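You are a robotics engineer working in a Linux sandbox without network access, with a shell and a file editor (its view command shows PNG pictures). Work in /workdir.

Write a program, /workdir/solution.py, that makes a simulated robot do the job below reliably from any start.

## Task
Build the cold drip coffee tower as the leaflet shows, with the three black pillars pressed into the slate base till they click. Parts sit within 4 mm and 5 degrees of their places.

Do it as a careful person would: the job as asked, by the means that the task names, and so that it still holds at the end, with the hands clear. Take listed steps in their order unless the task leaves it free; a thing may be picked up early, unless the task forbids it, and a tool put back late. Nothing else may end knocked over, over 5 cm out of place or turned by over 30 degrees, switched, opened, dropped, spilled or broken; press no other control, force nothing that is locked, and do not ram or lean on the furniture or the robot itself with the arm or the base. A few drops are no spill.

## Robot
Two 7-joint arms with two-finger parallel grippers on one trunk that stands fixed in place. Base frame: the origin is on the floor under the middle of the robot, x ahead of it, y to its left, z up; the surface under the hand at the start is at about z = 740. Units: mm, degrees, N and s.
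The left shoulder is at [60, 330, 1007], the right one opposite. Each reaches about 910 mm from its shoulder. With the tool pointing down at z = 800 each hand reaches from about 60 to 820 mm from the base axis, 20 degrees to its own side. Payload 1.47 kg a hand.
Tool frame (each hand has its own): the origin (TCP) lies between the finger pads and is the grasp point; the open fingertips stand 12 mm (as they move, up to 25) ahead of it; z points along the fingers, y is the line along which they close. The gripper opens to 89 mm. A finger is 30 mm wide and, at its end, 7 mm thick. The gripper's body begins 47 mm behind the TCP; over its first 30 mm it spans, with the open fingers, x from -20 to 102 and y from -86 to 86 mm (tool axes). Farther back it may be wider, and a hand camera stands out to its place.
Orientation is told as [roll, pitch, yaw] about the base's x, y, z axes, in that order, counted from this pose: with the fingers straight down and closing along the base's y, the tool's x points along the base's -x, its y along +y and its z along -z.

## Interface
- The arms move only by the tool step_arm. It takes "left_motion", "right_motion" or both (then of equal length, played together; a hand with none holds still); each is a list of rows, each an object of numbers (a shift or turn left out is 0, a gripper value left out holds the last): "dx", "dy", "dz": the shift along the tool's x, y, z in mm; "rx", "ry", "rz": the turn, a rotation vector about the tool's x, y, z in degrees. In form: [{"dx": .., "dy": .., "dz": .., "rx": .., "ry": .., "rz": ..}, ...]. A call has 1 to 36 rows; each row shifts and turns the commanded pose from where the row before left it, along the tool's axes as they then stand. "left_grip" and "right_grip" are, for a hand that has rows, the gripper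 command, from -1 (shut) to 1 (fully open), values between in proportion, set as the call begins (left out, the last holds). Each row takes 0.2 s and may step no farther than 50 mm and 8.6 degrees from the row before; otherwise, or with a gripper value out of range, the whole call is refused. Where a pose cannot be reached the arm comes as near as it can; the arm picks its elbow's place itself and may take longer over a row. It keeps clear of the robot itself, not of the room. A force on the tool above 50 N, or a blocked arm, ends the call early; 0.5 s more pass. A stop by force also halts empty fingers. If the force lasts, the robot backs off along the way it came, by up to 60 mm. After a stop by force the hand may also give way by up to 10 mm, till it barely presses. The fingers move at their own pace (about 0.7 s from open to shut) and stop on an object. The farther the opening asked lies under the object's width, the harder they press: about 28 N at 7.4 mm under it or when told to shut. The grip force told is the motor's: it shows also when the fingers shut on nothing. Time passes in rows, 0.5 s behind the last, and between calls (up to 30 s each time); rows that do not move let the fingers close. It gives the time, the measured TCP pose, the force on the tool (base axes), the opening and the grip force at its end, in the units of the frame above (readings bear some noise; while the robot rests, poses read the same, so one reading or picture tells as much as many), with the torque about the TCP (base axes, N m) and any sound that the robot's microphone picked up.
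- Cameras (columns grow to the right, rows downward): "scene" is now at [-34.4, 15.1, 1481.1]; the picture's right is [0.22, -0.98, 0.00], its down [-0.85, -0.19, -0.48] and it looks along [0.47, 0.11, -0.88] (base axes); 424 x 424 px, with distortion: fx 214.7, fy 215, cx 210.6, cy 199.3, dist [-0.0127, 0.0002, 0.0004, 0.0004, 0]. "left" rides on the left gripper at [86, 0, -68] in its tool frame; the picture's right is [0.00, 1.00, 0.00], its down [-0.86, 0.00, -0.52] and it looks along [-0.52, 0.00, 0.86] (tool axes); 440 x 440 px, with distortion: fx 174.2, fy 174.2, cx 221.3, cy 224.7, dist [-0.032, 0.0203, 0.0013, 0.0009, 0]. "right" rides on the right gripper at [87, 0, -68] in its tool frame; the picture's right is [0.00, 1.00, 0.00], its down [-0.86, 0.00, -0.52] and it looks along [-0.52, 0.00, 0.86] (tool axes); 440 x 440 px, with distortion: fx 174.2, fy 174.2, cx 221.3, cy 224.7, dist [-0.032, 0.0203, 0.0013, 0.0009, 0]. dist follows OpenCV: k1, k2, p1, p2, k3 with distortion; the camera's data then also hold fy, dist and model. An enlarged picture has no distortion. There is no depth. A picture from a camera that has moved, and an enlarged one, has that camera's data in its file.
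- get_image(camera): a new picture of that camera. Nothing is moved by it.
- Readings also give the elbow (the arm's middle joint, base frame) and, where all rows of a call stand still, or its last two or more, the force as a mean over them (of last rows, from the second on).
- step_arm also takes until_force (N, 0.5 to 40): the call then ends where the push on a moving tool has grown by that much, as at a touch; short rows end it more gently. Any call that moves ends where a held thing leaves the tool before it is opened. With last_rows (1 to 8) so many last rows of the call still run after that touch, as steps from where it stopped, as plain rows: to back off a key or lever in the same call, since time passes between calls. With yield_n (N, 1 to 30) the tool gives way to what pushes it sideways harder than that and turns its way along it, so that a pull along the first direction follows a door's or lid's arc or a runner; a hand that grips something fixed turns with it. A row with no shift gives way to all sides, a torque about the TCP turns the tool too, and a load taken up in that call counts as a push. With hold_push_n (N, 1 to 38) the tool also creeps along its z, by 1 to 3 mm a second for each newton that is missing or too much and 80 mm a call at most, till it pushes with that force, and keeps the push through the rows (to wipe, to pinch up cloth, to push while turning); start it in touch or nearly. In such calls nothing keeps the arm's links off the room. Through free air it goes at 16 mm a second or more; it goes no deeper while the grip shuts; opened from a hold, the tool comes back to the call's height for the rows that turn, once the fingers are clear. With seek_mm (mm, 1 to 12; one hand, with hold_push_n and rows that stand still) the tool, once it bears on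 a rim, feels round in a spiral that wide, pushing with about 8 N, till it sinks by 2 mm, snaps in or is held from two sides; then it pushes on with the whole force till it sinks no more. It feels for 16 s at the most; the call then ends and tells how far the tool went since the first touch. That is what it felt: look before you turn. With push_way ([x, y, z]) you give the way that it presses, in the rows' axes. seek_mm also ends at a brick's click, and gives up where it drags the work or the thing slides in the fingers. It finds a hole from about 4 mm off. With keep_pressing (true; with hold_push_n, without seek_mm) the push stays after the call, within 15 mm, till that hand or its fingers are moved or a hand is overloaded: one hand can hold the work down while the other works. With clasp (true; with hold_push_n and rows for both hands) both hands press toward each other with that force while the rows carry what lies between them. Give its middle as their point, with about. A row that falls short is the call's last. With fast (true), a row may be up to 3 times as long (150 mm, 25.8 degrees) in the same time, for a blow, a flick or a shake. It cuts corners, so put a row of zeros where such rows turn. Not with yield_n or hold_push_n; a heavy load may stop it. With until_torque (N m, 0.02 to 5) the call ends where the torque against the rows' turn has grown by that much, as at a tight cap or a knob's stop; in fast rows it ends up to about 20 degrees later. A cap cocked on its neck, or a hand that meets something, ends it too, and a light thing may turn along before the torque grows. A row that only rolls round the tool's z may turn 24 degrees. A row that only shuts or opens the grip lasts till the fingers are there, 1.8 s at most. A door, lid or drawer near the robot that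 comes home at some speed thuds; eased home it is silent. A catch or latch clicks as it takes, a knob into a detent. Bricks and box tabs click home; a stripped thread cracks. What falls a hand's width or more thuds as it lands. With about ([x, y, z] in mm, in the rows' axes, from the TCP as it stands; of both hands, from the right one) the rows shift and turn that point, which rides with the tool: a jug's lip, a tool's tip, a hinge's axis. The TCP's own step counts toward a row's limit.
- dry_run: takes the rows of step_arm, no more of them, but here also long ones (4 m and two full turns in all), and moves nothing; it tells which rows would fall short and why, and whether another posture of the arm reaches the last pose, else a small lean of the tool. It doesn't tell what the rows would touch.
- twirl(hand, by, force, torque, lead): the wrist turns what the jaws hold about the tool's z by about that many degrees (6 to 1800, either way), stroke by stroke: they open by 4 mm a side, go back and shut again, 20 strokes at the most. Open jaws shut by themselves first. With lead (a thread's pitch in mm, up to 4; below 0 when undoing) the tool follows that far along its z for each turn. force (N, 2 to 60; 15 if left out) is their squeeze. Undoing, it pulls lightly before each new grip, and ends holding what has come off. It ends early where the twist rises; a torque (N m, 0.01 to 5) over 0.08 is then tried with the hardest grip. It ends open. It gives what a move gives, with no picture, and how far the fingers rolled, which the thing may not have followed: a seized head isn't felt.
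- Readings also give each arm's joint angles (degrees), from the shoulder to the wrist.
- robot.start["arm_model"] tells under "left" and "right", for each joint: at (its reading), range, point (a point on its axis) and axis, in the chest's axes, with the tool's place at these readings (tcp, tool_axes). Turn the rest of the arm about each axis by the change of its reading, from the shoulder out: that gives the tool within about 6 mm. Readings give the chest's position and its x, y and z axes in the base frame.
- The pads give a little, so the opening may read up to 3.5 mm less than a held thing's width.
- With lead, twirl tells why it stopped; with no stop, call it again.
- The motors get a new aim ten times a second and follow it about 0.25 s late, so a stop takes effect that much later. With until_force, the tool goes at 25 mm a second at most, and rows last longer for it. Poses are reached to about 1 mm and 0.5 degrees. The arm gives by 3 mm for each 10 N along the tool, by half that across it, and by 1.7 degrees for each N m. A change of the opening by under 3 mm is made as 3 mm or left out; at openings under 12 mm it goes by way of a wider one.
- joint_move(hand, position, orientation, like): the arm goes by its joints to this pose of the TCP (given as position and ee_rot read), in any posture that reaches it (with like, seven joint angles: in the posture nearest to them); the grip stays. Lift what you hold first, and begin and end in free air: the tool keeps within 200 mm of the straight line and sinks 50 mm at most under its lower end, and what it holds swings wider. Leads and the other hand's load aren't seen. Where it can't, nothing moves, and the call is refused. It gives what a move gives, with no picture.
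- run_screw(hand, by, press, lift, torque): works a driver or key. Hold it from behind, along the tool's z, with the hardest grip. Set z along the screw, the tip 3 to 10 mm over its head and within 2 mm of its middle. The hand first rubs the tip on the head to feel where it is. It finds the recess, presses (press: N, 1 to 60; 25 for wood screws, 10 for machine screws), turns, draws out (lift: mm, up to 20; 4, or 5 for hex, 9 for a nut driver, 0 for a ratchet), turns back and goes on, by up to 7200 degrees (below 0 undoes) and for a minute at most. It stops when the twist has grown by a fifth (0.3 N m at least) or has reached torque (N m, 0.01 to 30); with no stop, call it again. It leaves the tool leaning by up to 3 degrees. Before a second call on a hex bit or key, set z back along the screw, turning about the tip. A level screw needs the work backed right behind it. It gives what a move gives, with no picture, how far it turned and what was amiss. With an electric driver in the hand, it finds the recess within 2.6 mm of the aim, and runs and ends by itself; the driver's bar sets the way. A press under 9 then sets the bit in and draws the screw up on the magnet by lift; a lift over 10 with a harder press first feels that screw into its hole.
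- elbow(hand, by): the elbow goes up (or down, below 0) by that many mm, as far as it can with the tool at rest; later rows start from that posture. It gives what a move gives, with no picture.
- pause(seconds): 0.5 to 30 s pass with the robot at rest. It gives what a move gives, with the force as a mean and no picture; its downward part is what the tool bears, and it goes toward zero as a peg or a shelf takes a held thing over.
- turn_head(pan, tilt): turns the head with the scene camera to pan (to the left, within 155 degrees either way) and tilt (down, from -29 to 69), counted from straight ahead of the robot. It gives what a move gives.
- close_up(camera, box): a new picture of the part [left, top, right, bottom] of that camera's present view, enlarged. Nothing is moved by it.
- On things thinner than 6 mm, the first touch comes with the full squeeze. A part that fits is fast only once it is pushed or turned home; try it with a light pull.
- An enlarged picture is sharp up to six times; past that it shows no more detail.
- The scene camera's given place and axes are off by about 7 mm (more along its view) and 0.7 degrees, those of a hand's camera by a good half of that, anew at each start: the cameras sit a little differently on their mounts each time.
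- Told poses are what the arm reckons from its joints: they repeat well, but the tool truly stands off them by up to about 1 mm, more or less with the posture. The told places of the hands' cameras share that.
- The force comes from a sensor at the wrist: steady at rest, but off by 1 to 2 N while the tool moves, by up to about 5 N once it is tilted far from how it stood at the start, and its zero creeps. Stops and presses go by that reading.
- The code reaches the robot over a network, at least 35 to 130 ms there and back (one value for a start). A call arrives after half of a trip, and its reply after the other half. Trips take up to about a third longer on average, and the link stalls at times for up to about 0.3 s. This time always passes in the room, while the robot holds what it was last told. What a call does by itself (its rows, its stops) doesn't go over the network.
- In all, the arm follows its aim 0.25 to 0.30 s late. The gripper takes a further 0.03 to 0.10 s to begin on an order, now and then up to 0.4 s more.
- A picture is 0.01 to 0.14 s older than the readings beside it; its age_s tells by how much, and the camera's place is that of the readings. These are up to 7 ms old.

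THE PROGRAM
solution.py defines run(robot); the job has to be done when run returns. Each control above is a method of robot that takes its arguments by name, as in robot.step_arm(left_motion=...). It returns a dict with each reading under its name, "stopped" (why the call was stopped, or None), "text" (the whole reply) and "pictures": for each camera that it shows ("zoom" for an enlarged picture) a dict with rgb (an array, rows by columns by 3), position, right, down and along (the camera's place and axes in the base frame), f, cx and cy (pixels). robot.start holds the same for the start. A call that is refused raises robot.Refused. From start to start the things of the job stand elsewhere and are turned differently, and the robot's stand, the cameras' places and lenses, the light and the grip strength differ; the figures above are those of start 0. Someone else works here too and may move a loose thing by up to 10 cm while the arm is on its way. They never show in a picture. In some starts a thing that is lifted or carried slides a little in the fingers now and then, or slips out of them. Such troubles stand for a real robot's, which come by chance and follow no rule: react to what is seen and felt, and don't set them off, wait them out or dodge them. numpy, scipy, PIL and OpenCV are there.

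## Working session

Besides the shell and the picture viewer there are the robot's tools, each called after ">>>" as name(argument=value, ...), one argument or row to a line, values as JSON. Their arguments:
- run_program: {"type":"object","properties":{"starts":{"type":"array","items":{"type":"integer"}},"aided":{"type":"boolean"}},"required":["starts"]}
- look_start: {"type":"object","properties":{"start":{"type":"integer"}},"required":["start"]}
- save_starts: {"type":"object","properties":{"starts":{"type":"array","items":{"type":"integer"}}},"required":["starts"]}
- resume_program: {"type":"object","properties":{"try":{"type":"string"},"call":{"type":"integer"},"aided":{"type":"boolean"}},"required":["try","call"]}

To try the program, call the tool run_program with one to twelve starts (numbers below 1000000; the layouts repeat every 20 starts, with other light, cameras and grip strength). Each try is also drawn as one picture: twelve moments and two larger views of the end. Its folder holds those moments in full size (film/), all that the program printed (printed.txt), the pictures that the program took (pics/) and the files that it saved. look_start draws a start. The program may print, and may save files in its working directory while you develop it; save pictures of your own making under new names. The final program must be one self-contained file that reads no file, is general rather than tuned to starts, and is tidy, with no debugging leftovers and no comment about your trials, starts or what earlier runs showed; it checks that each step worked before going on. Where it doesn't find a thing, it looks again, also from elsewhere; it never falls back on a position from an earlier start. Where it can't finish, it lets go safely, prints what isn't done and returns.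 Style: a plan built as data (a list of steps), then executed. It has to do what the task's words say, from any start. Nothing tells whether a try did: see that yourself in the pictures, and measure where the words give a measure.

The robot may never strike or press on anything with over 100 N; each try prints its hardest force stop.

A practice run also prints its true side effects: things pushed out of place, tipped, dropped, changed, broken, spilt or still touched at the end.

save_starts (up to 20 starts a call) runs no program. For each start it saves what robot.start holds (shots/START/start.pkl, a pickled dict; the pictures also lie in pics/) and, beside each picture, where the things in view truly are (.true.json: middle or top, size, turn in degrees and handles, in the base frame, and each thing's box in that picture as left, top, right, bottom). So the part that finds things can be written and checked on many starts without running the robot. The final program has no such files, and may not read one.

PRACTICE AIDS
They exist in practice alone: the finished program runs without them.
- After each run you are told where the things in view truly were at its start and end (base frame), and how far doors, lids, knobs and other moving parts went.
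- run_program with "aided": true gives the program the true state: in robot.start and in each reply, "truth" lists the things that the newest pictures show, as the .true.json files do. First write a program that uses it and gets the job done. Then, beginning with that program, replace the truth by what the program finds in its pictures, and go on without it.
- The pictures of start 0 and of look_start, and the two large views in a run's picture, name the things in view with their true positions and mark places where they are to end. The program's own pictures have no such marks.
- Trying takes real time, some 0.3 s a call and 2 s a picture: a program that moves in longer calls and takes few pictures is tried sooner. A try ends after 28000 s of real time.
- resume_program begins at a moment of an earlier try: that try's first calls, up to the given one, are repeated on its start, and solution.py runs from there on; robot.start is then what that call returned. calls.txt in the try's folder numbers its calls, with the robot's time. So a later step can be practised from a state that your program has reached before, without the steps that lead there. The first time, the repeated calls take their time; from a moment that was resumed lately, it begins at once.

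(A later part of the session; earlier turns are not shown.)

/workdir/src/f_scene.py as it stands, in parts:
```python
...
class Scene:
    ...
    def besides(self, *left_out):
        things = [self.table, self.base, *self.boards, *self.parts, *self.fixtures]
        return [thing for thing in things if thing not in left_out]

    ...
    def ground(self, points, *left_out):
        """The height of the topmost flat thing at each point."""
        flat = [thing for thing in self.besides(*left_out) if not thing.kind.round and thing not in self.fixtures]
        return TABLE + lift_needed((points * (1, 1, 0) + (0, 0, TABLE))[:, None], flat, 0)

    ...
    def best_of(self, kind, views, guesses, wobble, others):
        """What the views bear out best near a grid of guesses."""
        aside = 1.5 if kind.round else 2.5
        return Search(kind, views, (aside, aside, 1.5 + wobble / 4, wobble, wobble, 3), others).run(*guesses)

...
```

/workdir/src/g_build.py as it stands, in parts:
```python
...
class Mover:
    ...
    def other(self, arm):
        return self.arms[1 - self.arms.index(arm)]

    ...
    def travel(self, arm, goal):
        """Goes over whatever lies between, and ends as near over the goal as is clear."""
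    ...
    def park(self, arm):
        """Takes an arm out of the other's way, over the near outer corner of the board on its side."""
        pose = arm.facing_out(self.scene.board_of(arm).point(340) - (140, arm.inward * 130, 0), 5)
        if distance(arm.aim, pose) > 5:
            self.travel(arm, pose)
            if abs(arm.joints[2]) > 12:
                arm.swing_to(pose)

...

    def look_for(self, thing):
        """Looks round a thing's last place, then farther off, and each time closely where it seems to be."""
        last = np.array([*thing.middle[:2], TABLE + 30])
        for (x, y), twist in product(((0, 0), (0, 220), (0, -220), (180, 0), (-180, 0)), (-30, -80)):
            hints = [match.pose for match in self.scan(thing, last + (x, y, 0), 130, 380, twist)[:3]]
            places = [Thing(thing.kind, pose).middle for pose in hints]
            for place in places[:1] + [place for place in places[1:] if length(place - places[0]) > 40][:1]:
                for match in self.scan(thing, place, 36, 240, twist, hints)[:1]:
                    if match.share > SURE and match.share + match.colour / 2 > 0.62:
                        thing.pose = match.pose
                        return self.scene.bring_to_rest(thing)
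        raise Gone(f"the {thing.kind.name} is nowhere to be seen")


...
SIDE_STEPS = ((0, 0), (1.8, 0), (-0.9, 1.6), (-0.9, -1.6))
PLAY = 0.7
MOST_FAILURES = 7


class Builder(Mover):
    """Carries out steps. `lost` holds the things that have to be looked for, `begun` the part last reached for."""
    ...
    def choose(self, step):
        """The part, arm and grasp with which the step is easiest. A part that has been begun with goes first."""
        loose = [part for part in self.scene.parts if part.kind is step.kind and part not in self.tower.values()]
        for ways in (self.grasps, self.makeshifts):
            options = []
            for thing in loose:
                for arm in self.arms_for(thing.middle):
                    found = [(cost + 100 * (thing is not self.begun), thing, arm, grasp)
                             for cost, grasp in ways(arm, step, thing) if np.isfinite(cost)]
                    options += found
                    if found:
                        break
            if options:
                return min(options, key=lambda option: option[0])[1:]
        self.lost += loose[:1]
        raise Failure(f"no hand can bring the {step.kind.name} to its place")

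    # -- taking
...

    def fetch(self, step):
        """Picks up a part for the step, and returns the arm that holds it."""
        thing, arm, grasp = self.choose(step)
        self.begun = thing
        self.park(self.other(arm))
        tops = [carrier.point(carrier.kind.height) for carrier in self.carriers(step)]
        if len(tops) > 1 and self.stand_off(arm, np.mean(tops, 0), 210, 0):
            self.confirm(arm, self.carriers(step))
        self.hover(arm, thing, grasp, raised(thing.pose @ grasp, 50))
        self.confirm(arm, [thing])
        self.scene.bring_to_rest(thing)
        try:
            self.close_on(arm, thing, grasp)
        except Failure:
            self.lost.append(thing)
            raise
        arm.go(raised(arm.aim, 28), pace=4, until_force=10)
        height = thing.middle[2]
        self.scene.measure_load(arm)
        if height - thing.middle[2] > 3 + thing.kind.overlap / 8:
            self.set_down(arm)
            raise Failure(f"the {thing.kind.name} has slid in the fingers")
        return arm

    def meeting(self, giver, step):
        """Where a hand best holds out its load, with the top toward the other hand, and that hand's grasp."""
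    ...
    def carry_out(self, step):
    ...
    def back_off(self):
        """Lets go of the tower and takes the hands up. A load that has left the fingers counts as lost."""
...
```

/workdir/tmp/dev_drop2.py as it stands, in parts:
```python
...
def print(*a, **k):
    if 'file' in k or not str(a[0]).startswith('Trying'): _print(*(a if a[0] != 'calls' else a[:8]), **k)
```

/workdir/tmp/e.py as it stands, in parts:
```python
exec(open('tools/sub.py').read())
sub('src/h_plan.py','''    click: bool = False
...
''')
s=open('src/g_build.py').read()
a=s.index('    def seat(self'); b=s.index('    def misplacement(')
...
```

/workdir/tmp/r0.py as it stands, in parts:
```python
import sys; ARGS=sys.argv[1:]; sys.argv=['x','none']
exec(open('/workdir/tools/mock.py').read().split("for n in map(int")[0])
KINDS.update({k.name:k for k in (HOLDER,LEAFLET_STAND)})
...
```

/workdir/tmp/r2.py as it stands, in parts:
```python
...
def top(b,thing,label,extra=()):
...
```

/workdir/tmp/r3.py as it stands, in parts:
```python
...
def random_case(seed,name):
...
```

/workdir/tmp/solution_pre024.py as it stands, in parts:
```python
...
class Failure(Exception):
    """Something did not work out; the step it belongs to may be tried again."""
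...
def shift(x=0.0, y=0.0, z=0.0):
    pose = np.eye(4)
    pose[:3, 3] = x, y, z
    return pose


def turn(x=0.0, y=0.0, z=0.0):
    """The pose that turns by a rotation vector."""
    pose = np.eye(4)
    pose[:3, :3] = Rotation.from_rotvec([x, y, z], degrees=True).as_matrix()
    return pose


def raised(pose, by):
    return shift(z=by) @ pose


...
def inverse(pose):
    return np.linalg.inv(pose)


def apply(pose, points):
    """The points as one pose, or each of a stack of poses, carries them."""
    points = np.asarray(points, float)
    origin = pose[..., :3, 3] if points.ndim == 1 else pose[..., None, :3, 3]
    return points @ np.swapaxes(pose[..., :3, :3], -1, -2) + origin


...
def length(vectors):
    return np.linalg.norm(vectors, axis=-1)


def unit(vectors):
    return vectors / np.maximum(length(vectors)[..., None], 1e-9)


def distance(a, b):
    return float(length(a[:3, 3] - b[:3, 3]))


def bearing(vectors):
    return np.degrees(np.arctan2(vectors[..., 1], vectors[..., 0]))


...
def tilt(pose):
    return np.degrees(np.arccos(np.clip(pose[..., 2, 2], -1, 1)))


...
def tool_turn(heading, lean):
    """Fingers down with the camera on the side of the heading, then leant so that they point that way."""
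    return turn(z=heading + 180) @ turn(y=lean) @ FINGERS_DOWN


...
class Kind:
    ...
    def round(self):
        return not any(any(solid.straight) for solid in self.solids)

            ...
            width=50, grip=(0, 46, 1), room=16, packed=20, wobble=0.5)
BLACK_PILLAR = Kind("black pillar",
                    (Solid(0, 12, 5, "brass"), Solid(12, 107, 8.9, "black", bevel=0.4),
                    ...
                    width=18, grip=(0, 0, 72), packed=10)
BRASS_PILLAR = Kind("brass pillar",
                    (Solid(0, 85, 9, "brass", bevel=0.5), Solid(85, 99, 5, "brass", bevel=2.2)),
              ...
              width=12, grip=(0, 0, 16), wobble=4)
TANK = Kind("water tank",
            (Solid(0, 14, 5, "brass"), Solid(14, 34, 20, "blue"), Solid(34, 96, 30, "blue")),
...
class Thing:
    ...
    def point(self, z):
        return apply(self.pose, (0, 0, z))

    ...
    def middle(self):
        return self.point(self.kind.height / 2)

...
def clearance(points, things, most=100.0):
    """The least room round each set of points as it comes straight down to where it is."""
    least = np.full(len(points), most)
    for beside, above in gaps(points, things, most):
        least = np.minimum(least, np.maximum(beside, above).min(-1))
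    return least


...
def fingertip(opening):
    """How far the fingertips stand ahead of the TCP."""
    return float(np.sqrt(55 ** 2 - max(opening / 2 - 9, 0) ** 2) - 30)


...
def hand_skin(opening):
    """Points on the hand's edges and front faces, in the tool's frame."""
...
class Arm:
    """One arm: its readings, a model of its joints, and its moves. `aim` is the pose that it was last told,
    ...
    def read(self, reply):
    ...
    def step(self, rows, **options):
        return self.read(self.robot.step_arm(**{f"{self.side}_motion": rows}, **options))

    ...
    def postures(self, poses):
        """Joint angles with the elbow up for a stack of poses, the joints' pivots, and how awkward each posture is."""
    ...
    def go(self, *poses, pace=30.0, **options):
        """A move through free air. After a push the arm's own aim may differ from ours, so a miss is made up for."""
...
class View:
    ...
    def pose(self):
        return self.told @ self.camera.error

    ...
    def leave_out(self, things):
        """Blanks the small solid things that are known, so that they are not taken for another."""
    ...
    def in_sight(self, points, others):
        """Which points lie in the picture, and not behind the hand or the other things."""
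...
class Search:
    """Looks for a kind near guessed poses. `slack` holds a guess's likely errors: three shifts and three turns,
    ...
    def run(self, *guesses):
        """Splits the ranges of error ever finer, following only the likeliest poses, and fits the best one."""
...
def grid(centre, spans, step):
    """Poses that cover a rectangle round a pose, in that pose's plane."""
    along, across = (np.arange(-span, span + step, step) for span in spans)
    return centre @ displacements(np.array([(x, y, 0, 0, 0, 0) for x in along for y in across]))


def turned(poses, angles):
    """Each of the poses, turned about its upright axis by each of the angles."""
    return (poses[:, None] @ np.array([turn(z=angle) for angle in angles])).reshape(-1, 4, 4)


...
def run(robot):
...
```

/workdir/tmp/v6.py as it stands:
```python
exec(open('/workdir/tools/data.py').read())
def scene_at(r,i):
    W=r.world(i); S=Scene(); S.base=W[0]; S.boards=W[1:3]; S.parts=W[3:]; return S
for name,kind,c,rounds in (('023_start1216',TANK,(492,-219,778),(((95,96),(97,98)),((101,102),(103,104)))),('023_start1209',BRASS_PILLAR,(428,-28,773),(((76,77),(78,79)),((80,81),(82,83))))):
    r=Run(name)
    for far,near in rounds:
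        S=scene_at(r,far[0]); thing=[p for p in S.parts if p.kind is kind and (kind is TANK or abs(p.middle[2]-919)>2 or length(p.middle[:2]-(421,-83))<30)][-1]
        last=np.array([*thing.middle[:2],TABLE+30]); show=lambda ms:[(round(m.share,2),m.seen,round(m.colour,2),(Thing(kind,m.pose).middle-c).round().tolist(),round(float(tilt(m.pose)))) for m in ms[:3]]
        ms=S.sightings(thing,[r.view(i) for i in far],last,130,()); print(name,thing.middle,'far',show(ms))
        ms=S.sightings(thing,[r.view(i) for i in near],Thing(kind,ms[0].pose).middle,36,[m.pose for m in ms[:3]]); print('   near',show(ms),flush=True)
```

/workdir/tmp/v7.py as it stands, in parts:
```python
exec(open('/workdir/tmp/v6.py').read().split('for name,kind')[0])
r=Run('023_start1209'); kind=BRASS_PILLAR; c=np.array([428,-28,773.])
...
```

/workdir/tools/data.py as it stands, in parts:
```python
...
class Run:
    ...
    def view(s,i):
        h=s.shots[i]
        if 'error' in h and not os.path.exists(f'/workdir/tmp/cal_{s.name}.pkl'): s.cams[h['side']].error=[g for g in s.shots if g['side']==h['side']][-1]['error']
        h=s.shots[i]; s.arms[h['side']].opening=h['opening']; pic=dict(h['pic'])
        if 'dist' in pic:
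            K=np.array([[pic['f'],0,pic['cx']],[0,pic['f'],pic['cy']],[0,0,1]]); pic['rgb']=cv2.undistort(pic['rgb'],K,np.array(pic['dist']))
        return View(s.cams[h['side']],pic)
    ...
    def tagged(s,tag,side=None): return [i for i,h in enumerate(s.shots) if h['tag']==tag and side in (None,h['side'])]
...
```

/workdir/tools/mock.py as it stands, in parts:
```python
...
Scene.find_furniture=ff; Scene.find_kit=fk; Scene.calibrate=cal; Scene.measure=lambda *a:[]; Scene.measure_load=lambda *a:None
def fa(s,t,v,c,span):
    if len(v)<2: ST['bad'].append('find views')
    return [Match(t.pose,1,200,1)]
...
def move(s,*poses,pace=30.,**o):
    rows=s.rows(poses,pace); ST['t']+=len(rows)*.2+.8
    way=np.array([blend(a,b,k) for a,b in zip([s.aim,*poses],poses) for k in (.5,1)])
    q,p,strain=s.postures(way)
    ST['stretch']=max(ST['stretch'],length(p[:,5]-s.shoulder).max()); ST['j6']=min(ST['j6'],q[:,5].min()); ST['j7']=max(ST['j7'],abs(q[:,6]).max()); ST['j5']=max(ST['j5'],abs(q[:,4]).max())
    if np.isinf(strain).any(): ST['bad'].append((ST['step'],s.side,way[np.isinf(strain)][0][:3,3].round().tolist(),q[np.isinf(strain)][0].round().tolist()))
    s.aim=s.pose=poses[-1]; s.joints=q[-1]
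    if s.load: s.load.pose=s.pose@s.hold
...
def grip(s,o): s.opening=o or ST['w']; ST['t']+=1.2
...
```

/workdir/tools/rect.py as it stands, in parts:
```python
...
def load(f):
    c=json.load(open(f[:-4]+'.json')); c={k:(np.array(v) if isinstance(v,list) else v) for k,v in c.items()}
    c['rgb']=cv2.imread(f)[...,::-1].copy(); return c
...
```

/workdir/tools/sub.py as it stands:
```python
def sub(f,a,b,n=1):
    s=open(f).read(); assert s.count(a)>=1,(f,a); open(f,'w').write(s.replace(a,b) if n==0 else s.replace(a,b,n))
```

```bash
cd /workdir && cat > tmp/v8.py <<'E'
exec(open('/workdir/tmp/v6.py').read().split('for name,kind')[0])
import re
def second_old(kind,views,rough,others):
    ways = product((rough, rough @ shift(z=kind.height) @ turn(y=180)), range(-16, 17, 4))
    return Search(kind, views, (1,) * 6, others).run(*(way @ shift(z=along) for way, along in ways))
def second_wide(kind,views,rough,others):
    ways = product((rough, rough @ shift(z=kind.height) @ turn(y=180)), range(-36, 37, 4))
    return Search(kind, views, (1,) * 6, others).run(*(way @ shift(z=along) for way, along in ways))
def second_sep(kind,views,rough,others):
    ways = product((rough, rough @ shift(z=kind.height) @ turn(y=180)), range(-36, 37, 8))
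    ms=[Search(kind, views, (2,2,2,2,2,2), others).run(way @ shift(z=along)) for way, along in ways]
    return max(ms,key=lambda m:m.share*min(m.seen/200,1)+m.colour/2)
names=sorted(os.path.basename(os.path.dirname(f)) for f in glob.glob('/workdir/runs/023_*/data.pkl'))
for name in names[int(sys.argv[1])::2]:
    r=Run(name); idx=r.tagged('look_for'); seen={}
    for a,b in zip(idx,idx[1:]):
        if b!=a+1 or r.shots[a]['side']!=r.shots[b]['side']: continue
        T=[t for t in r.shots[b]['truth'] if 60<t['tilt']<120 and t['name'] in ('brass pillar','black pillar','water tank') and t['centre'][2]>700]
        if not T: continue
        t=T[-1]; kind=KINDS[t['name']]; c=np.array(t['centre'],float); vs=[r.view(a),r.view(b)]
        if max(length(v.pose[:3,3]-c) for v in vs)>330 or not all(v.in_sight(c[None],[]).all() for v in vs): continue
        key=tuple((c/10).round()); seen[key]=seen.get(key,0)+1
        if seen[key]>3: continue
        S=scene_at(r,a); mine=[p for p in S.parts if p.kind is kind]
        thing=max(mine,key=lambda p:min([length(p.middle-u['centre']) for u in r.shots[b]['truth'] if u['name']==kind.name and u['tilt']<20]+[200]))
        others=S.besides(thing)
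        for v in vs: v.leave_out([p for p in S.parts if p is not thing])
        places=grid(shift(*c+(4,-7,0)),(36,36),6); places[:,2,3]=S.ground(places[:,:3,3],thing)+kind.radius; g=turned(places,range(0,360,12))@turn(y=90)@shift(z=-kind.height/2)
        rough=S.best_of(replace(kind, flank_step=kind.radius / 11), vs, g, 7, others).pose; out=''
        for f in (second_old,second_wide,second_sep):
            t0=time.time(); m=f(kind,vs,rough,others); out+=f' | {m.share:.2f} n{m.seen} c{m.colour:.2f} e{length(Thing(kind,m.pose).middle-c):4.1f} b{bearing(m.pose[:3,2]):4.0f} {time.time()-t0:.0f}s'
        print(name[-4:],a,kind.name[:5],out,flush=True)
E
(python3 tmp/v8.py 0 > tmp/o0.txt 2>&1 &  python3 tmp/v8.py 1 > tmp/o1.txt 2>&1; wait); cat tmp/o0.txt tmp/o1.txt
```

```text
1201 37 black  | 0.51 n356 c0.70 e 2.9 b  98 1s | 0.51 n356 c0.70 e 2.9 b  98 2s | 0.51 n358 c0.71 e 2.6 b  98 35s
1206 29 black  | 0.44 n338 c0.61 e 1.0 b   0 1s | 0.44 n338 c0.61 e 1.0 b   0 1s | 0.44 n338 c0.63 e 1.0 b   0 37s
1206 67 brass  | 0.44 n277 c0.65 e 1.3 b-172 0s | 0.44 n277 c0.65 e 1.3 b-172 0s | 0.44 n277 c0.65 e 1.3 b-172 21s
1213 63 brass  | 0.54 n298 c0.59 e 0.6 b 161 0s | 0.54 n298 c0.59 e 0.6 b 161 0s | 0.54 n303 c0.59 e 0.6 b 161 18s
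1213 96 brass  | 0.44 n292 c0.56 e 1.3 b -18 0s | 0.44 n292 c0.56 e 1.3 b -18 0s | 0.44 n292 c0.56 e 1.2 b -18 21s
1213 104 brass  | 0.45 n293 c0.49 e 1.1 b -18 0s | 0.45 n293 c0.49 e 1.1 b -18 1s | 0.45 n294 c0.49 e 1.1 b -18 24s
1216 97 water  | 0.14 n700 c0.44 e28.2 b -93 1s | 0.14 n700 c0.44 e28.2 b -93 1s | 0.10 n666 c0.59 e61.0 b -92 37s
1216 98 water  | 0.14 n657 c0.36 e27.4 b -93 2s | 0.14 n657 c0.36 e27.4 b -93 1s | 0.11 n653 c0.55 e29.9 b -93 34s
1216 99 water  | 0.14 n662 c0.37 e30.3 b -92 1s | 0.14 n662 c0.37 e30.3 b -92 1s | 0.08 n664 c0.61 e37.8 b -92 29s
1203 71 brass  | 0.30 n212 c0.45 e 5.2 b  95 0s | 0.30 n212 c0.45 e 5.2 b  95 0s | 0.41 n221 c0.59 e 1.2 b  91 18s
1203 76 brass  | 0.29 n284 c0.54 e 5.8 b  83 0s | 0.29 n284 c0.54 e 5.8 b  83 0s | 0.29 n286 c0.55 e 5.9 b  83 21s
1203 81 brass  | 0.28 n275 c0.54 e 6.2 b  83 0s | 0.28 n275 c0.54 e 6.2 b  83 0s | 0.29 n271 c0.55 e 5.8 b  83 32s
1209 78 brass  | 0.35 n92 c0.41 e34.0 b -79 0s | 0.35 n92 c0.41 e34.0 b -79 0s | 0.37 n75 c0.46 e24.8 b 101 22s
1209 82 brass  | 0.42 n82 c0.33 e36.5 b -79 0s | 0.42 n82 c0.33 e36.5 b -79 0s | 0.28 n163 c0.36 e28.7 b -78 20s
1209 83 brass  | 0.33 n232 c0.35 e15.5 b -78 0s | 0.33 n232 c0.35 e15.5 b -78 0s | 0.34 n233 c0.35 e14.9 b -77 19s
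1218 39 black  | 0.49 n333 c0.60 e 2.0 b 150 1s | 0.49 n333 c0.60 e 2.0 b 150 1s | 0.49 n330 c0.60 e 1.9 b 150 43s
1218 77 brass  | 0.44 n295 c0.61 e 0.8 b  87 0s | 0.44 n295 c0.61 e 0.8 b  87 0s | 0.44 n295 c0.61 e 0.9 b  87 22s
```

```bash
cd /workdir && python3 - <<'E'
exec(open('tools/sub.py').read())
f='src/g_build.py'
sub(f,'''        self.lost += loose[:1]
        raise Failure(f"no hand can bring the {step.kind.name} to its place")
''','''        self.lost.append(loose[0])
        if loose[0].fallen:
            self.shove(loose[0])
        raise Failure(f"no hand can bring the {step.kind.name} to its place")
''')
sub(f,'''    def fetch(self, step):
''','''    def shove(self, thing):
        """Pushes a fallen part lengthwise with shut fingers, out of a spot where they cannot get round it."""
        others, options = self.scene.besides(thing, self.scene.table), []
        for heading, stroke in product(bearing(thing.pose[:3, 2]) + (0, 180), (50, 70, 90)):
            frame = shift(*thing.middle) @ turn(z=heading)
            body = apply(inverse(frame) @ thing.pose, thing.kind.skin)
            way = np.array([frame @ shift(x=along) for along in np.linspace(0, stroke, 10)])
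            pushed = apply(way[:-2], body)
            if clearance(pushed, others).min() < -4:
                continue
            gain = 2 * clearance(pushed[-1][:, None], others, 30).mean() + (way[-1] - frame)[0, 3] / 10
            for arm, spin, roll in product(self.arms, (0, 180), range(-48, 49, 8)):
                tools = way @ shift(x=body[:, 0].min() - 20) @ turn(x=roll) @ tool_turn(spin, 0) @ shift(z=-SHUT_TIP)
                room = clearance(apply(tools, hand_skin(0)), others, 10).min()
                cost = arm.postures(np.vstack([tools, raised(tools, 150)]))[2].max() + (10 - room) ** 2 / 4 - gain
                if room > 0 and np.isfinite(cost):
                    options.append((cost, arm, tools))
        if options:
            _, arm, tools = min(options, key=lambda option: option[0])
            self.park(self.other(arm))
            arm.grip(0)
            self.travel(arm, tools[0])
            arm.go(tools[0], pace=5, until_force=6)
            arm.move(tools[-1], pace=3, until_force=4)

    def draw_out(self, arm):
        """Takes the load outward till it is no longer under a part of the tower."""
        body, pose = apply(arm.hold, arm.load.kind.skin), arm.aim
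        overhead = [part for part in self.tower.values() if part.pose[2, 3] > apply(pose, body)[:, 2].max()]
        outward = unit((arm.load.middle - self.scene.base.point(0)) * (1, 1, 0))
        while clearance(apply(pose[None], body), overhead)[0] < 8:
            pose = shift(*4 * outward) @ pose
        if distance(pose, arm.aim) > 0:
            arm.go(pose, pace=4, until_force=6)

    def fetch(self, step):
''')
sub(f,'''            raise Failure(f"the {thing.kind.name} has slid in the fingers")
        return arm
''','''            raise Failure(f"the {thing.kind.name} has slid in the fingers")
        self.draw_out(arm)
        return arm
''')
sub(f,"PLAY = 0.7\n","PLAY = 0.7\nSHUT_TIP = fingertip(0) - 2\n")
sub('tools/mock.py',"def fa(s,t,v,c,span):","def fa(s,t,v,c,span,hints):")
E
cat tmp/r0.py; python3 tools/build.py
```

```text
import sys; ARGS=sys.argv[1:]; sys.argv=['x','none']
exec(open('/workdir/tools/mock.py').read().split("for n in map(int")[0])
KINDS.update({k.name:k for k in (HOLDER,LEAFLET_STAND)})
def cases():
    for f in sorted(glob.glob('/workdir/runs/022_*/rest.pkl')):
        for i,r in enumerate(pickle.load(open(f,'rb'))):
            if 'pose' in r and r['centre'][2]<850: yield int(f.split('start')[1][:4]),i,r
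def setup(num,r,stage=None):
    global n,R
    n=num%20; R=Mock(n); ST.update(t=0,stretch=0,j6=180,j7=0,j5=0,bad=[],out=[],step='look'); b=Builder(R); b.look_round(); S=b.scene
    S.fixtures+=[Thing(HOLDER,upright(p.pose)) for p in S.parts if p.kind in PILLARS]
    kind=KINDS[r['kind']]; step=(brass if kind is BRASS_PILLAR else black)[2]
    for s in PLAN[:PLAN.index(step)]:
        t=[p for p in S.parts if p.kind is s.kind and p not in b.tower.values()][0]; t.pose=b.seat(s); b.tower[s]=t
    thing=[p for p in S.parts if p.kind is kind and p not in b.tower.values()][0]; thing.pose=r['pose']; b.begun=thing
    return b,step,thing
Builder.set_down=lambda s,arm:(arm.move(arm.source,pace=3),s.let_go(arm))
def attempt(b,step):
    for k in range(3):
        try: b.carry_out(step); return ' '.join(ST['out'])
        except Failure as e:
            if 'another way' not in str(e): return ' '.join(ST['out'])+' FAIL '+str(e)[:30]
            t=b.lost.pop(); ST['out'].append(f"aside{apply(inverse(b.scene.base.pose),t.middle)[:2].round()}z{t.middle[2]:.0f}")
    return ' '.join(ST['out'])+' FAIL loop'
1626 lines
```

```bash
cd /workdir && cat > tmp/r4.py <<'E'
exec(open('/workdir/tmp/r3.py').read().split("ims=[]")[0])
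_sh=Builder.shove
def sh(s,thing):
    log=[]; mv=Arm.move
    def rec(a,*p,**o):
        if o.get('until_force')==4: log.append((a,a.aim,p[-1]))
        return mv(a,*p,**o)
    Arm.move=rec; ST['w']=0
    try: _sh(s,thing)
    finally: Arm.move=mv
    if not log: ST['out'].append('NOSHOVE'); return
    a,p,q=log[0]; d=(q-p)[:3,3]; thing.pose=shift(*d*(1-5/length(d)))@thing.pose
    ST['out'].append(f"shove:{a.side[0]}{180-tilt(p):.0f}{d[:2].round()}")
Builder.shove=sh
_do=Builder.draw_out
def do(s,arm):
    p=arm.aim; _do(s,arm)
    if distance(p,arm.aim): ST['out'].append(f'drawn{distance(p,arm.aim):.0f}')
Builder.draw_out=do
def attempt(b,step):
    for k in range(4):
        try: b.carry_out(step); return ' '.join(ST['out'])
        except Failure as e:
            if 'NOSHOVE' in ST['out'] or not ('another way' in str(e) or 'no hand' in str(e)): return ' '.join(ST['out'])+' FAIL '+str(e)[:30]
            t=b.lost.pop(); b.back_off(); ST['out'].append(f"->{apply(inverse(b.scene.base.pose),t.middle)[:2].round()}z{t.middle[2]:.0f}")
    return ' '.join(ST['out'])+' FAIL loop'
for seed in range(int(ARGS[2]),int(ARGS[3])):
    b,step,thing=random_case(seed,ARGS[0]); rng=np.random.default_rng(seed); S=b.scene; k=thing.kind
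    while True:
        side=rng.integers(4); half=(85,80,85,65)[side]; skew=rng.uniform(-10,10)
        P=S.base.pose@turn(z=90*side)@shift(half+k.radius+.5+abs(np.sin(np.radians(skew)))*45,rng.uniform(-35,35),0)@turn(z=90+skew+180*rng.integers(2))@shift(z=k.radius)@turn(y=90)@shift(z=-k.height/2)
        if clearance(apply(P[None],k.skin),S.besides(thing,S.table))[0]>0 and P[0,3]>360: break
    thing.pose=P; t0=time.time(); im=top(b,thing,f'{seed}')
    rel=apply(inverse(b.scene.base.pose),thing.middle)[:2].round(); res=attempt(b,step)
    print(seed,n,rel,res,len(ST['bad']) or '',f'{time.time()-t0:.0f}s',flush=True)
    if 'FAIL' in res: cv2.imwrite(f'tmp/fail_{ARGS[0][:5]}_{seed}.png',im)
E
rm -f tmp/fail_*; (timeout 560 python3 tmp/r4.py "brass pillar" 90 0 10 > tmp/o0.txt 2>&1 &  timeout 560 python3 tmp/r4.py "black pillar" 90 10 20 > tmp/o1.txt 2>&1; wait); cat tmp/o0.txt tmp/o1.txt
```

```text
0 17 [-32. -78.] shove:l24[ -8. -49.] ->[-77. -74.]z749 NOSHOVE FAIL no hand can bring the brass pi  69s
1 9 [ -5. -77.] shove:r48[75. 49.] ->[ 79. -83.]z749 pil:r90 pil:l0  44s
2 16 [ 22. -78.] NOSHOVE FAIL no hand can bring the brass pi  38s
3 16 [ 21. -79.] NOSHOVE FAIL no hand can bring the brass pi  35s
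4 14 [-95. -33.] pil:l120 pil:r0  31s
5 13 [-99.  -1.] shove:l32[90. -4.] ->[-108.   83.]z749 pil:l75 ->[-34. 199.]z749 pil:l90 pil:r22  60s
6 8 [ 9. 92.] shove:l32[ 76. -48.] ->[94. 87.]z749 pil:l75 ->[187.  78.]z749 pil:r75 pil:l0  65s
7 18 [ 19. -81.] shove:r32[68. 18.] ->[ 84. -72.]z749 pil:l90 pil:r32  47s
8 14 [-102.   13.] NOSHOVE FAIL no hand can bring the brass pi  20s
9 8 [-7. 93.] shove:l32[ 75. -49.] ->[78. 87.]z749 pil:l75 drawn4 ->[205. -61.]z757 pil:r90 pil:l0 1 54s
10 15 [ 23. -79.] shove:l32[ 48. -14.] ->[-22. -74.]z749 NOSHOVE FAIL no hand can bring the black pi  57s
11 2 [94.  7.] shove:l24[ 55. -71.] ->[ 94. -78.]z749 pil:l90 pil:r32  32s
12 12 [-101.   22.] NOSHOVE FAIL no hand can bring the black pi  33s
13 17 [-102.  -29.] pil:r90 pil:l0  15s
14 3 [97. 14.] shove:l32[ 85. -29.] ->[ 92. -71.]z749 pil:l105 ->[-10. 127.]z749 pil:l90 pil:r0  47s
15 18 [ 96. -25.] NOSHOVE FAIL no hand can bring the black pi  29s
16 10 [-95.  28.] shove:r48[-35.  83.] ->[-93. 113.]z749 pil:l90 pil:r22 1 26s
17 14 [-100.   -4.] shove:r24[-45. -21.] ->[-94.  41.]z749 NOSHOVE FAIL no hand can bring the black pi  46s
18 17 [-15. -78.] shove:r24[ 1. 50.] ->[ 30. -74.]z749 shove:l24[ 1. 50.] ->[ 74. -71.]z749 pil:l75 ->[  17. -199.]z749 pil:l90 pil:r0  79s
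19 11 [-101.   16.] shove:r8[ 15. -48.] ->[-94. -29.]z749 NOSHOVE FAIL no hand can bring the black pi  48s
```

```bash
cd /workdir && python3 - <<'E'
import cv2,glob,numpy as np
ims=[cv2.imread(f) for f in sorted(glob.glob('tmp/fail_*'))]
while len(ims)%4: ims.append(ims[0]*0)
cv2.imwrite('tmp/m.png',np.vstack([np.hstack([cv2.resize(i,(360,360),interpolation=cv2.INTER_AREA) for i in ims[k:k+4]]) for k in range(0,len(ims),4)]))
E
```

```text
(no output)
```

View /workdir/tmp/m.png

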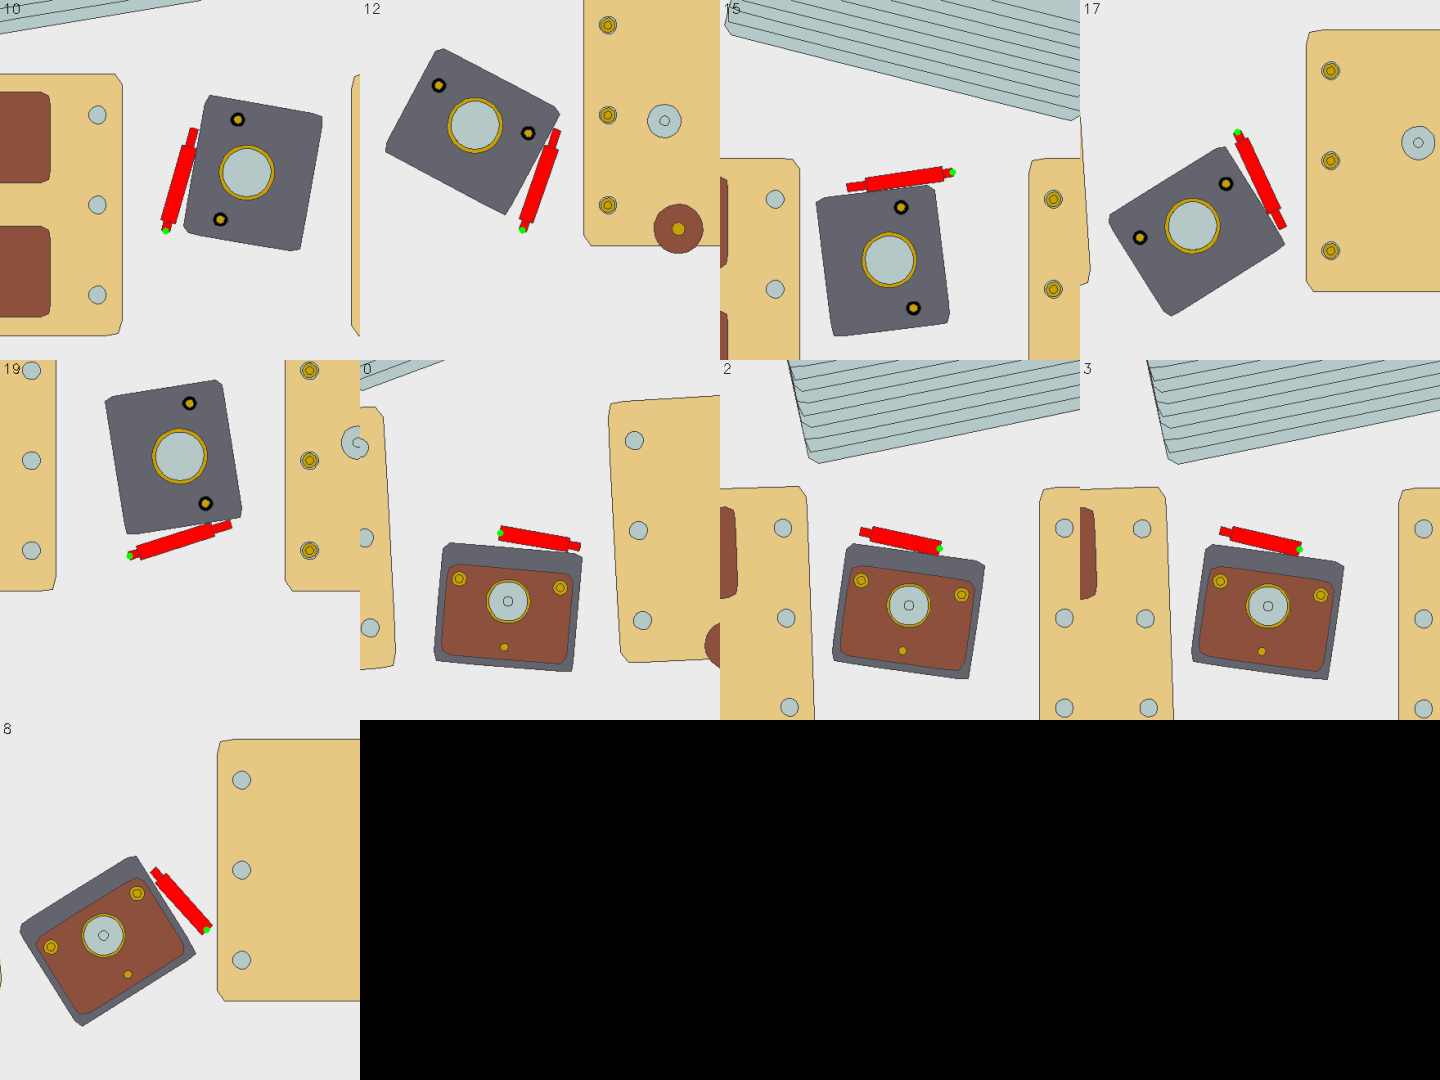

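```bash
cd /workdir && python3 - <<'E'
f='src/g_build.py'; s=open(f).read()
a=s.index('    def shove(self, thing):'); b=s.index('    def draw_out(self, arm):')
s=s[:a]+'''    def strokes(self, thing):
        """Ways on which shut fingers push a fallen part lengthwise, with their costs: the more room, the better."""
        others, skin = self.scene.besides(thing, self.scene.table), apply(thing.pose, thing.kind.skin)
        for end, veer, far in product((thing.point(0), thing.point(thing.kind.height)), (-10, 0, 10), (50, 70, 90)):
            frame = shift(*end[:2], thing.middle[2]) @ turn(z=bearing(thing.middle - end) + veer)
            way, body = frame @ [shift(x=along) for along in np.linspace(0, far, 7)], apply(inverse(frame), skin)
            pushed = apply(way, body)
            if clearance(pushed, others).min() < -4:
                continue
            gain = 2 * clearance(pushed[-1][:, None], others, 30).mean() + (way[-1] - frame)[0, 3] / 10
            for aside, spin, roll in product((-5, 0, 5), (0, 180), range(-40, 41, 8)):
                tip = shift(body[:, 0].min() - 20, aside) @ turn(x=roll) @ tool_turn(spin, 0)
                tools = way @ tip @ shift(z=2 - fingertip(0))
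                room = clearance(apply(tools, hand_skin(0)), others, 8).min()
                if room > 0.5:
                    yield (8 - room) ** 2 / 3 + abs(aside) + abs(veer) / 3 - gain, tools

    def shove(self, thing):
        """Pushes a fallen part out of a spot where the fingers cannot get round it."""
        options = [(cost + arm.postures(np.vstack([tools[::6], raised(tools[::6], 120)]))[2].max(), arm, tools)
                   for cost, tools in self.strokes(thing) for arm in self.arms]
        cost, arm, tools = min(options, key=lambda option: option[0], default=(np.inf, None, None))
        if np.isfinite(cost):
            self.park(self.other(arm))
            arm.grip(0)
            self.travel(arm, tools[0])
            arm.go(tools[0], pace=5, until_force=6)
            arm.move(tools[-1], pace=3, until_force=4)

'''+s[b:]
s=s.replace("SHUT_TIP = fingertip(0) - 2\n","")
open(f,'w').write(s)
E
rm -f tmp/fail_*; (timeout 1200 python3 tmp/r4.py "brass pillar" 90 0 10 > tmp/o0.txt 2>&1 &  timeout 1200 python3 tmp/r4.py "black pillar" 90 10 20 > tmp/o1.txt 2>&1; wait); cat tmp/o0.txt tmp/o1.txt
```

```text
Still running in the background as job /tmp/bash_jobs.1000/d6bff32e5ea5 (pid 9593).
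```

```bash
cd /workdir && cat tmp/o0.txt tmp/o1.txt
```

```text
0 17 [-32. -78.] shove:r24[30. 85.] ->[  50. -100.]z749 pil:l105 pil:r0 1 51s
1 9 [ -5. -77.] shove:r32[75. 49.] ->[ 79. -83.]z749 pil:r90 pil:l0  51s
2 16 [ 22. -78.] shove:l8[ -2. -50.] ->[-23. -82.]z749 NOSHOVE FAIL no hand can bring the brass pi 1 97s
3 16 [ 21. -79.] shove:l8[ -4. -70.] ->[-44. -84.]z749 NOSHOVE FAIL no hand can bring the brass pi  78s
4 14 [-95. -33.] pil:l120 pil:r0  24s
5 13 [-99.  -1.] shove:l24[90. -4.] ->[-108.   83.]z749 pil:l75 ->[-34. 199.]z749 pil:l90 pil:r22  62s
6 8 [ 9. 92.] shove:l32[ 83. -34.] ->[ 94. 102.]z749 pil:l75 ->[187.  78.]z749 pil:r75 pil:l0  60s
7 18 [ 19. -81.] shove:l16[90.  8.] ->[104. -84.]z749 pil:r60 pil:l0  56s
8 14 [-102.   13.] NOSHOVE FAIL no hand can bring the brass pi  33s
9 8 [-7. 93.] shove:l32[ 83. -36.] ->[ 77. 101.]z749 pil:l75 ->[205. -61.]z757 pil:r90 pil:l0 1 65s
10 15 [ 23. -79.] shove:l8[90. -9.] ->[-62. -85.]z749 shove:l8[50. -5.] ->[-107.  -88.]z749 pil:l90 ->[ -57. -112.]z749 pil:l90 pil:r12  119s
11 2 [94.  7.] shove:l16[ 67. -60.] ->[109. -77.]z749 pil:l90 pil:r32  32s
12 12 [-101.   22.] shove:r8[ 44. -24.] ->[-102.  -23.]z749 NOSHOVE FAIL no hand can bring the black pi  74s
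13 17 [-102.  -29.] pil:r90 pil:l0  15s
14 3 [97. 14.] shove:l24[ 89. -14.] ->[107. -70.]z749 pil:l90 ->[-10. 127.]z749 pil:l90 pil:r0  68s
15 18 [ 96. -25.] shove:l16[  7. -49.] ->[ 97. -70.]z749 pil:r105 pil:l0  39s
16 10 [-95.  28.] shove:r16[ 11. -49.] ->[-104.  -16.]z749 NOSHOVE FAIL no hand can bring the black pi  61s
17 14 [-100.   -4.] shove:r16[-41. -29.] ->[-102.   41.]z749 NOSHOVE FAIL no hand can bring the black pi  72s
18 17 [-15. -78.] shove:r24[17. 88.] ->[ 69. -86.]z749 pil:l90 ->[  17. -199.]z749 pil:l90 pil:r0  58s
19 11 [-101.   16.] shove:r0[  7. -50.] ->[-102.  -29.]z749 NOSHOVE FAIL no hand can bring the black pi  65s
```

```bash
cd /workdir && cat > tmp/r5.py <<'E'
s=open('/workdir/tmp/r4.py').read()
s=s.replace("    if not log: ST['out'].append('NOSHOVE'); return","""    if not log:
        ST['out'].append('NOSHOVE'); st=list(s.strokes(thing)); print('   strokes',len(st), [(t[0,:3,3].round().tolist(),round(180-float(tilt(t[0])))) for c,t in st[:3]])
        others=s.scene.besides(thing,s.scene.table); skin=apply(thing.pose,thing.kind.skin)
        print('   now',clearance(skin[None],others).round(1))
        for end,veer in product((0,thing.kind.height),(-10,0,10)):
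            d=turn(z=bearing(thing.middle-thing.point(end))+veer)[:3,0]; print('   ',end,veer,[round(float(clearance((skin+d*f)[None],others)[0])) for f in (30,50,70,90)])
        cv2.imwrite(f'tmp/fail_b{seed}.png',top(s,thing,f'{seed}')); return""").replace("range(int(ARGS[2]),int(ARGS[3]))","map(int,ARGS[2:])").replace("    if 'FAIL' in res: cv2","    if 0: cv2")
exec(s)
E
rm -f tmp/fail_*; (timeout 550 python3 tmp/r5.py "brass pillar" 90 2 8 > tmp/o0.txt 2>&1 &  timeout 550 python3 tmp/r5.py "black pillar" 90 12 16 17 19 > tmp/o1.txt 2>&1; wait); cat tmp/o0.txt tmp/o1.txt;  python3 - <<'E'
import cv2,glob,numpy as np
ims=[cv2.imread(f) for f in sorted(glob.glob('tmp/fail_*'))]
while len(ims)%3: ims.append(ims[0]*0)
cv2.imwrite('tmp/m.png',np.vstack([np.hstack([cv2.resize(i,(360,360),interpolation=cv2.INTER_AREA) for i in ims[k:k+3]]) for k in range(0,len(ims),3)]))
E
```

```text
   strokes 218 [([654.0, -26.0, 772.0], 8), ([657.0, -27.0, 771.0], 16), ([660.0, -28.0, 770.0], 24)]
   now [5.]
    0 -10 [12, 17, 22, 26]
    0 0 [7, 8, 10, 11]
    0 10 [2, 0, -2, -4]
    99 -10 [0, -4, -7, -11]
    99 0 [5, 5, 5, -8]
    99 10 [10, 14, 6, -8]
2 16 [ 22. -78.] shove:l8[ -2. -50.] ->[-23. -82.]z749 NOSHOVE FAIL no hand can bring the brass pi 1 105s
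   strokes 0 []
   now [2.3]
    0 -10 [2, 5, 8, 11]
    0 0 [-3, -3, -4, -4]
    0 10 [-8, -12, -13, -16]
    99 -10 [-6, -8, -8, -8]
    99 0 [-8, -8, -8, -10]
    99 10 [-8, -8, -8, -10]
8 14 [-102.   13.] NOSHOVE FAIL no hand can bring the brass pi  30s
   strokes 0 []
   now [2.4]
    0 -10 [-4, -8, -8, -8]
    0 0 [-2, -4, -7, -8]
    0 10 [-2, -5, -9, -10]
    130 -10 [1, 1, 1, 0]
    130 0 [7, 10, 13, 16]
    130 10 [10, 13, 16, 20]
12 12 [-101.   22.] shove:r8[ 44. -24.] ->[-102.  -23.]z749 NOSHOVE FAIL no hand can bring the black pi  78s
   strokes 0 []
   now [9.5]
    0 -10 [4, 0, -4, -7]
    0 0 [9, 8, 8, 8]
    0 10 [14, 17, 20, 24]
    130 -10 [-4, -8, -8, -10]
    130 0 [-4, -8, -8, -8]
    130 10 [-4, -8, -8, -8]
16 10 [-95.  28.] shove:r16[ 11. -49.] ->[-104.  -16.]z749 NOSHOVE FAIL no hand can bring the black pi  58s
   strokes 0 []
   now [-0.8]
    0 -10 [-4, -6, -7, -7]
    0 0 [-5, -8, -8, -8]
    0 10 [-7, -8, -8, -8]
    130 -10 [6, 12, 17, 22]
    130 0 [7, 9, 12, 14]
    130 10 [2, 1, 0, -2]
17 14 [-100.   -4.] shove:r16[-41. -29.] ->[-102.   41.]z749 NOSHOVE FAIL no hand can bring the black pi  60s
   strokes 0 []
   now [5.1]
    0 -10 [-4, -6, -8, -8]
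    0 0 [-4, -6, -8, -8]
    0 10 [-4, -5, -8, -8]
    130 -10 [1, 1, 0, 0]
    130 0 [7, 10, 13, 16]
    130 10 [12, 18, 25, 31]
19 11 [-101.   16.] shove:r0[  7. -50.] ->[-102.  -29.]z749 NOSHOVE FAIL no hand can bring the black pi  62s
```

View /workdir/tmp/m.png

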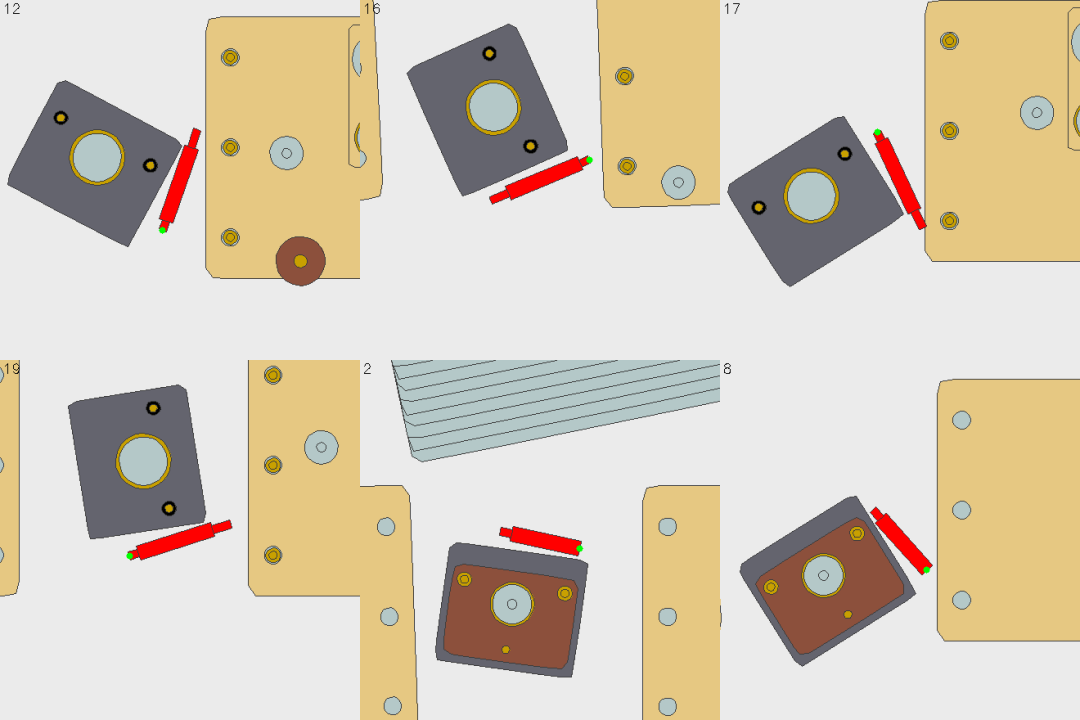

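```bash
cd /workdir && python3 - <<'E'
exec(open('tools/sub.py').read())
f='src/g_build.py'
sub(f,'''            for aside, spin, roll in product((-5, 0, 5), (0, 180), range(-40, 41, 8)):
                tip = shift(body[:, 0].min() - 20, aside) @ turn(x=roll) @ tool_turn(spin, 0)
                tools = way @ tip @ shift(z=2 - fingertip(0))
''','''            for (aside, up), spin, roll in product(((0, -2), (-5, -2), (5, -2), (0, 4)), (0, 180), range(-48, 49, 8)):
                tip = shift(body[:, 0].min() - 20, aside, up) @ turn(x=roll) @ tool_turn(spin, 0)
                tools = way @ tip @ shift(z=-fingertip(0))
''')
sub(f,"+ abs(aside) + abs(veer) / 3 - gain","+ abs(aside) + up + abs(veer) / 3 - gain")
E
rm -f tmp/fail_*; (timeout 570 python3 tmp/r5.py "brass pillar" 90 0 2 3 8 > tmp/o0.txt 2>&1 &  timeout 570 python3 tmp/r5.py "black pillar" 90 12 16 17 19 > tmp/o1.txt 2>&1; wait); cat tmp/o0.txt tmp/o1.txt | grep -v "^    "
```

```text
0 17 [-32. -78.] shove:r24[30. 85.] ->[  50. -100.]z749 pil:l105 pil:r0 1 54s
   strokes 320 [([653.0, -25.0, 771.0], 16), ([656.0, -26.0, 770.0], 24), ([659.0, -27.0, 768.0], 32)]
   now [5.]
2 16 [ 22. -78.] shove:l8[ -2. -50.] ->[-23. -82.]z749 NOSHOVE FAIL no hand can bring the brass pi 1 138s
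   strokes 358 [([647.0, -44.0, 772.0], 8), ([650.0, -46.0, 771.0], 16), ([653.0, -47.0, 770.0], 24)]
   now [7.1]
3 16 [ 21. -79.] shove:l8[ -4. -70.] ->[-44. -84.]z749 NOSHOVE FAIL no hand can bring the brass pi  142s
8 14 [-102.   13.] shove:l16[77. 47.] ->[-102.  -72.]z749 pil:r90 ->[-124. -157.]z749 pil:r75 pil:l0  62s
   strokes 0 []
   now [2.4]
12 12 [-101.   22.] shove:r8[ 44. -24.] ->[-102.  -23.]z749 NOSHOVE FAIL no hand can bring the black pi  123s
   strokes 0 []
   now [9.5]
16 10 [-95.  28.] shove:r48[ 11. -49.] ->[-104.  -16.]z749 NOSHOVE FAIL no hand can bring the black pi  79s
17 14 [-100.   -4.] shove:r16[-41. -29.] ->[-102.   41.]z749 shove:r24[48. 13.] ->[-115.   -2.]z749 pil:r105 pil:l0  84s
   strokes 0 []
   now [5.1]
19 11 [-101.   16.] shove:r0[  7. -50.] ->[-102.  -29.]z749 NOSHOVE FAIL no hand can bring the black pi  91s
```

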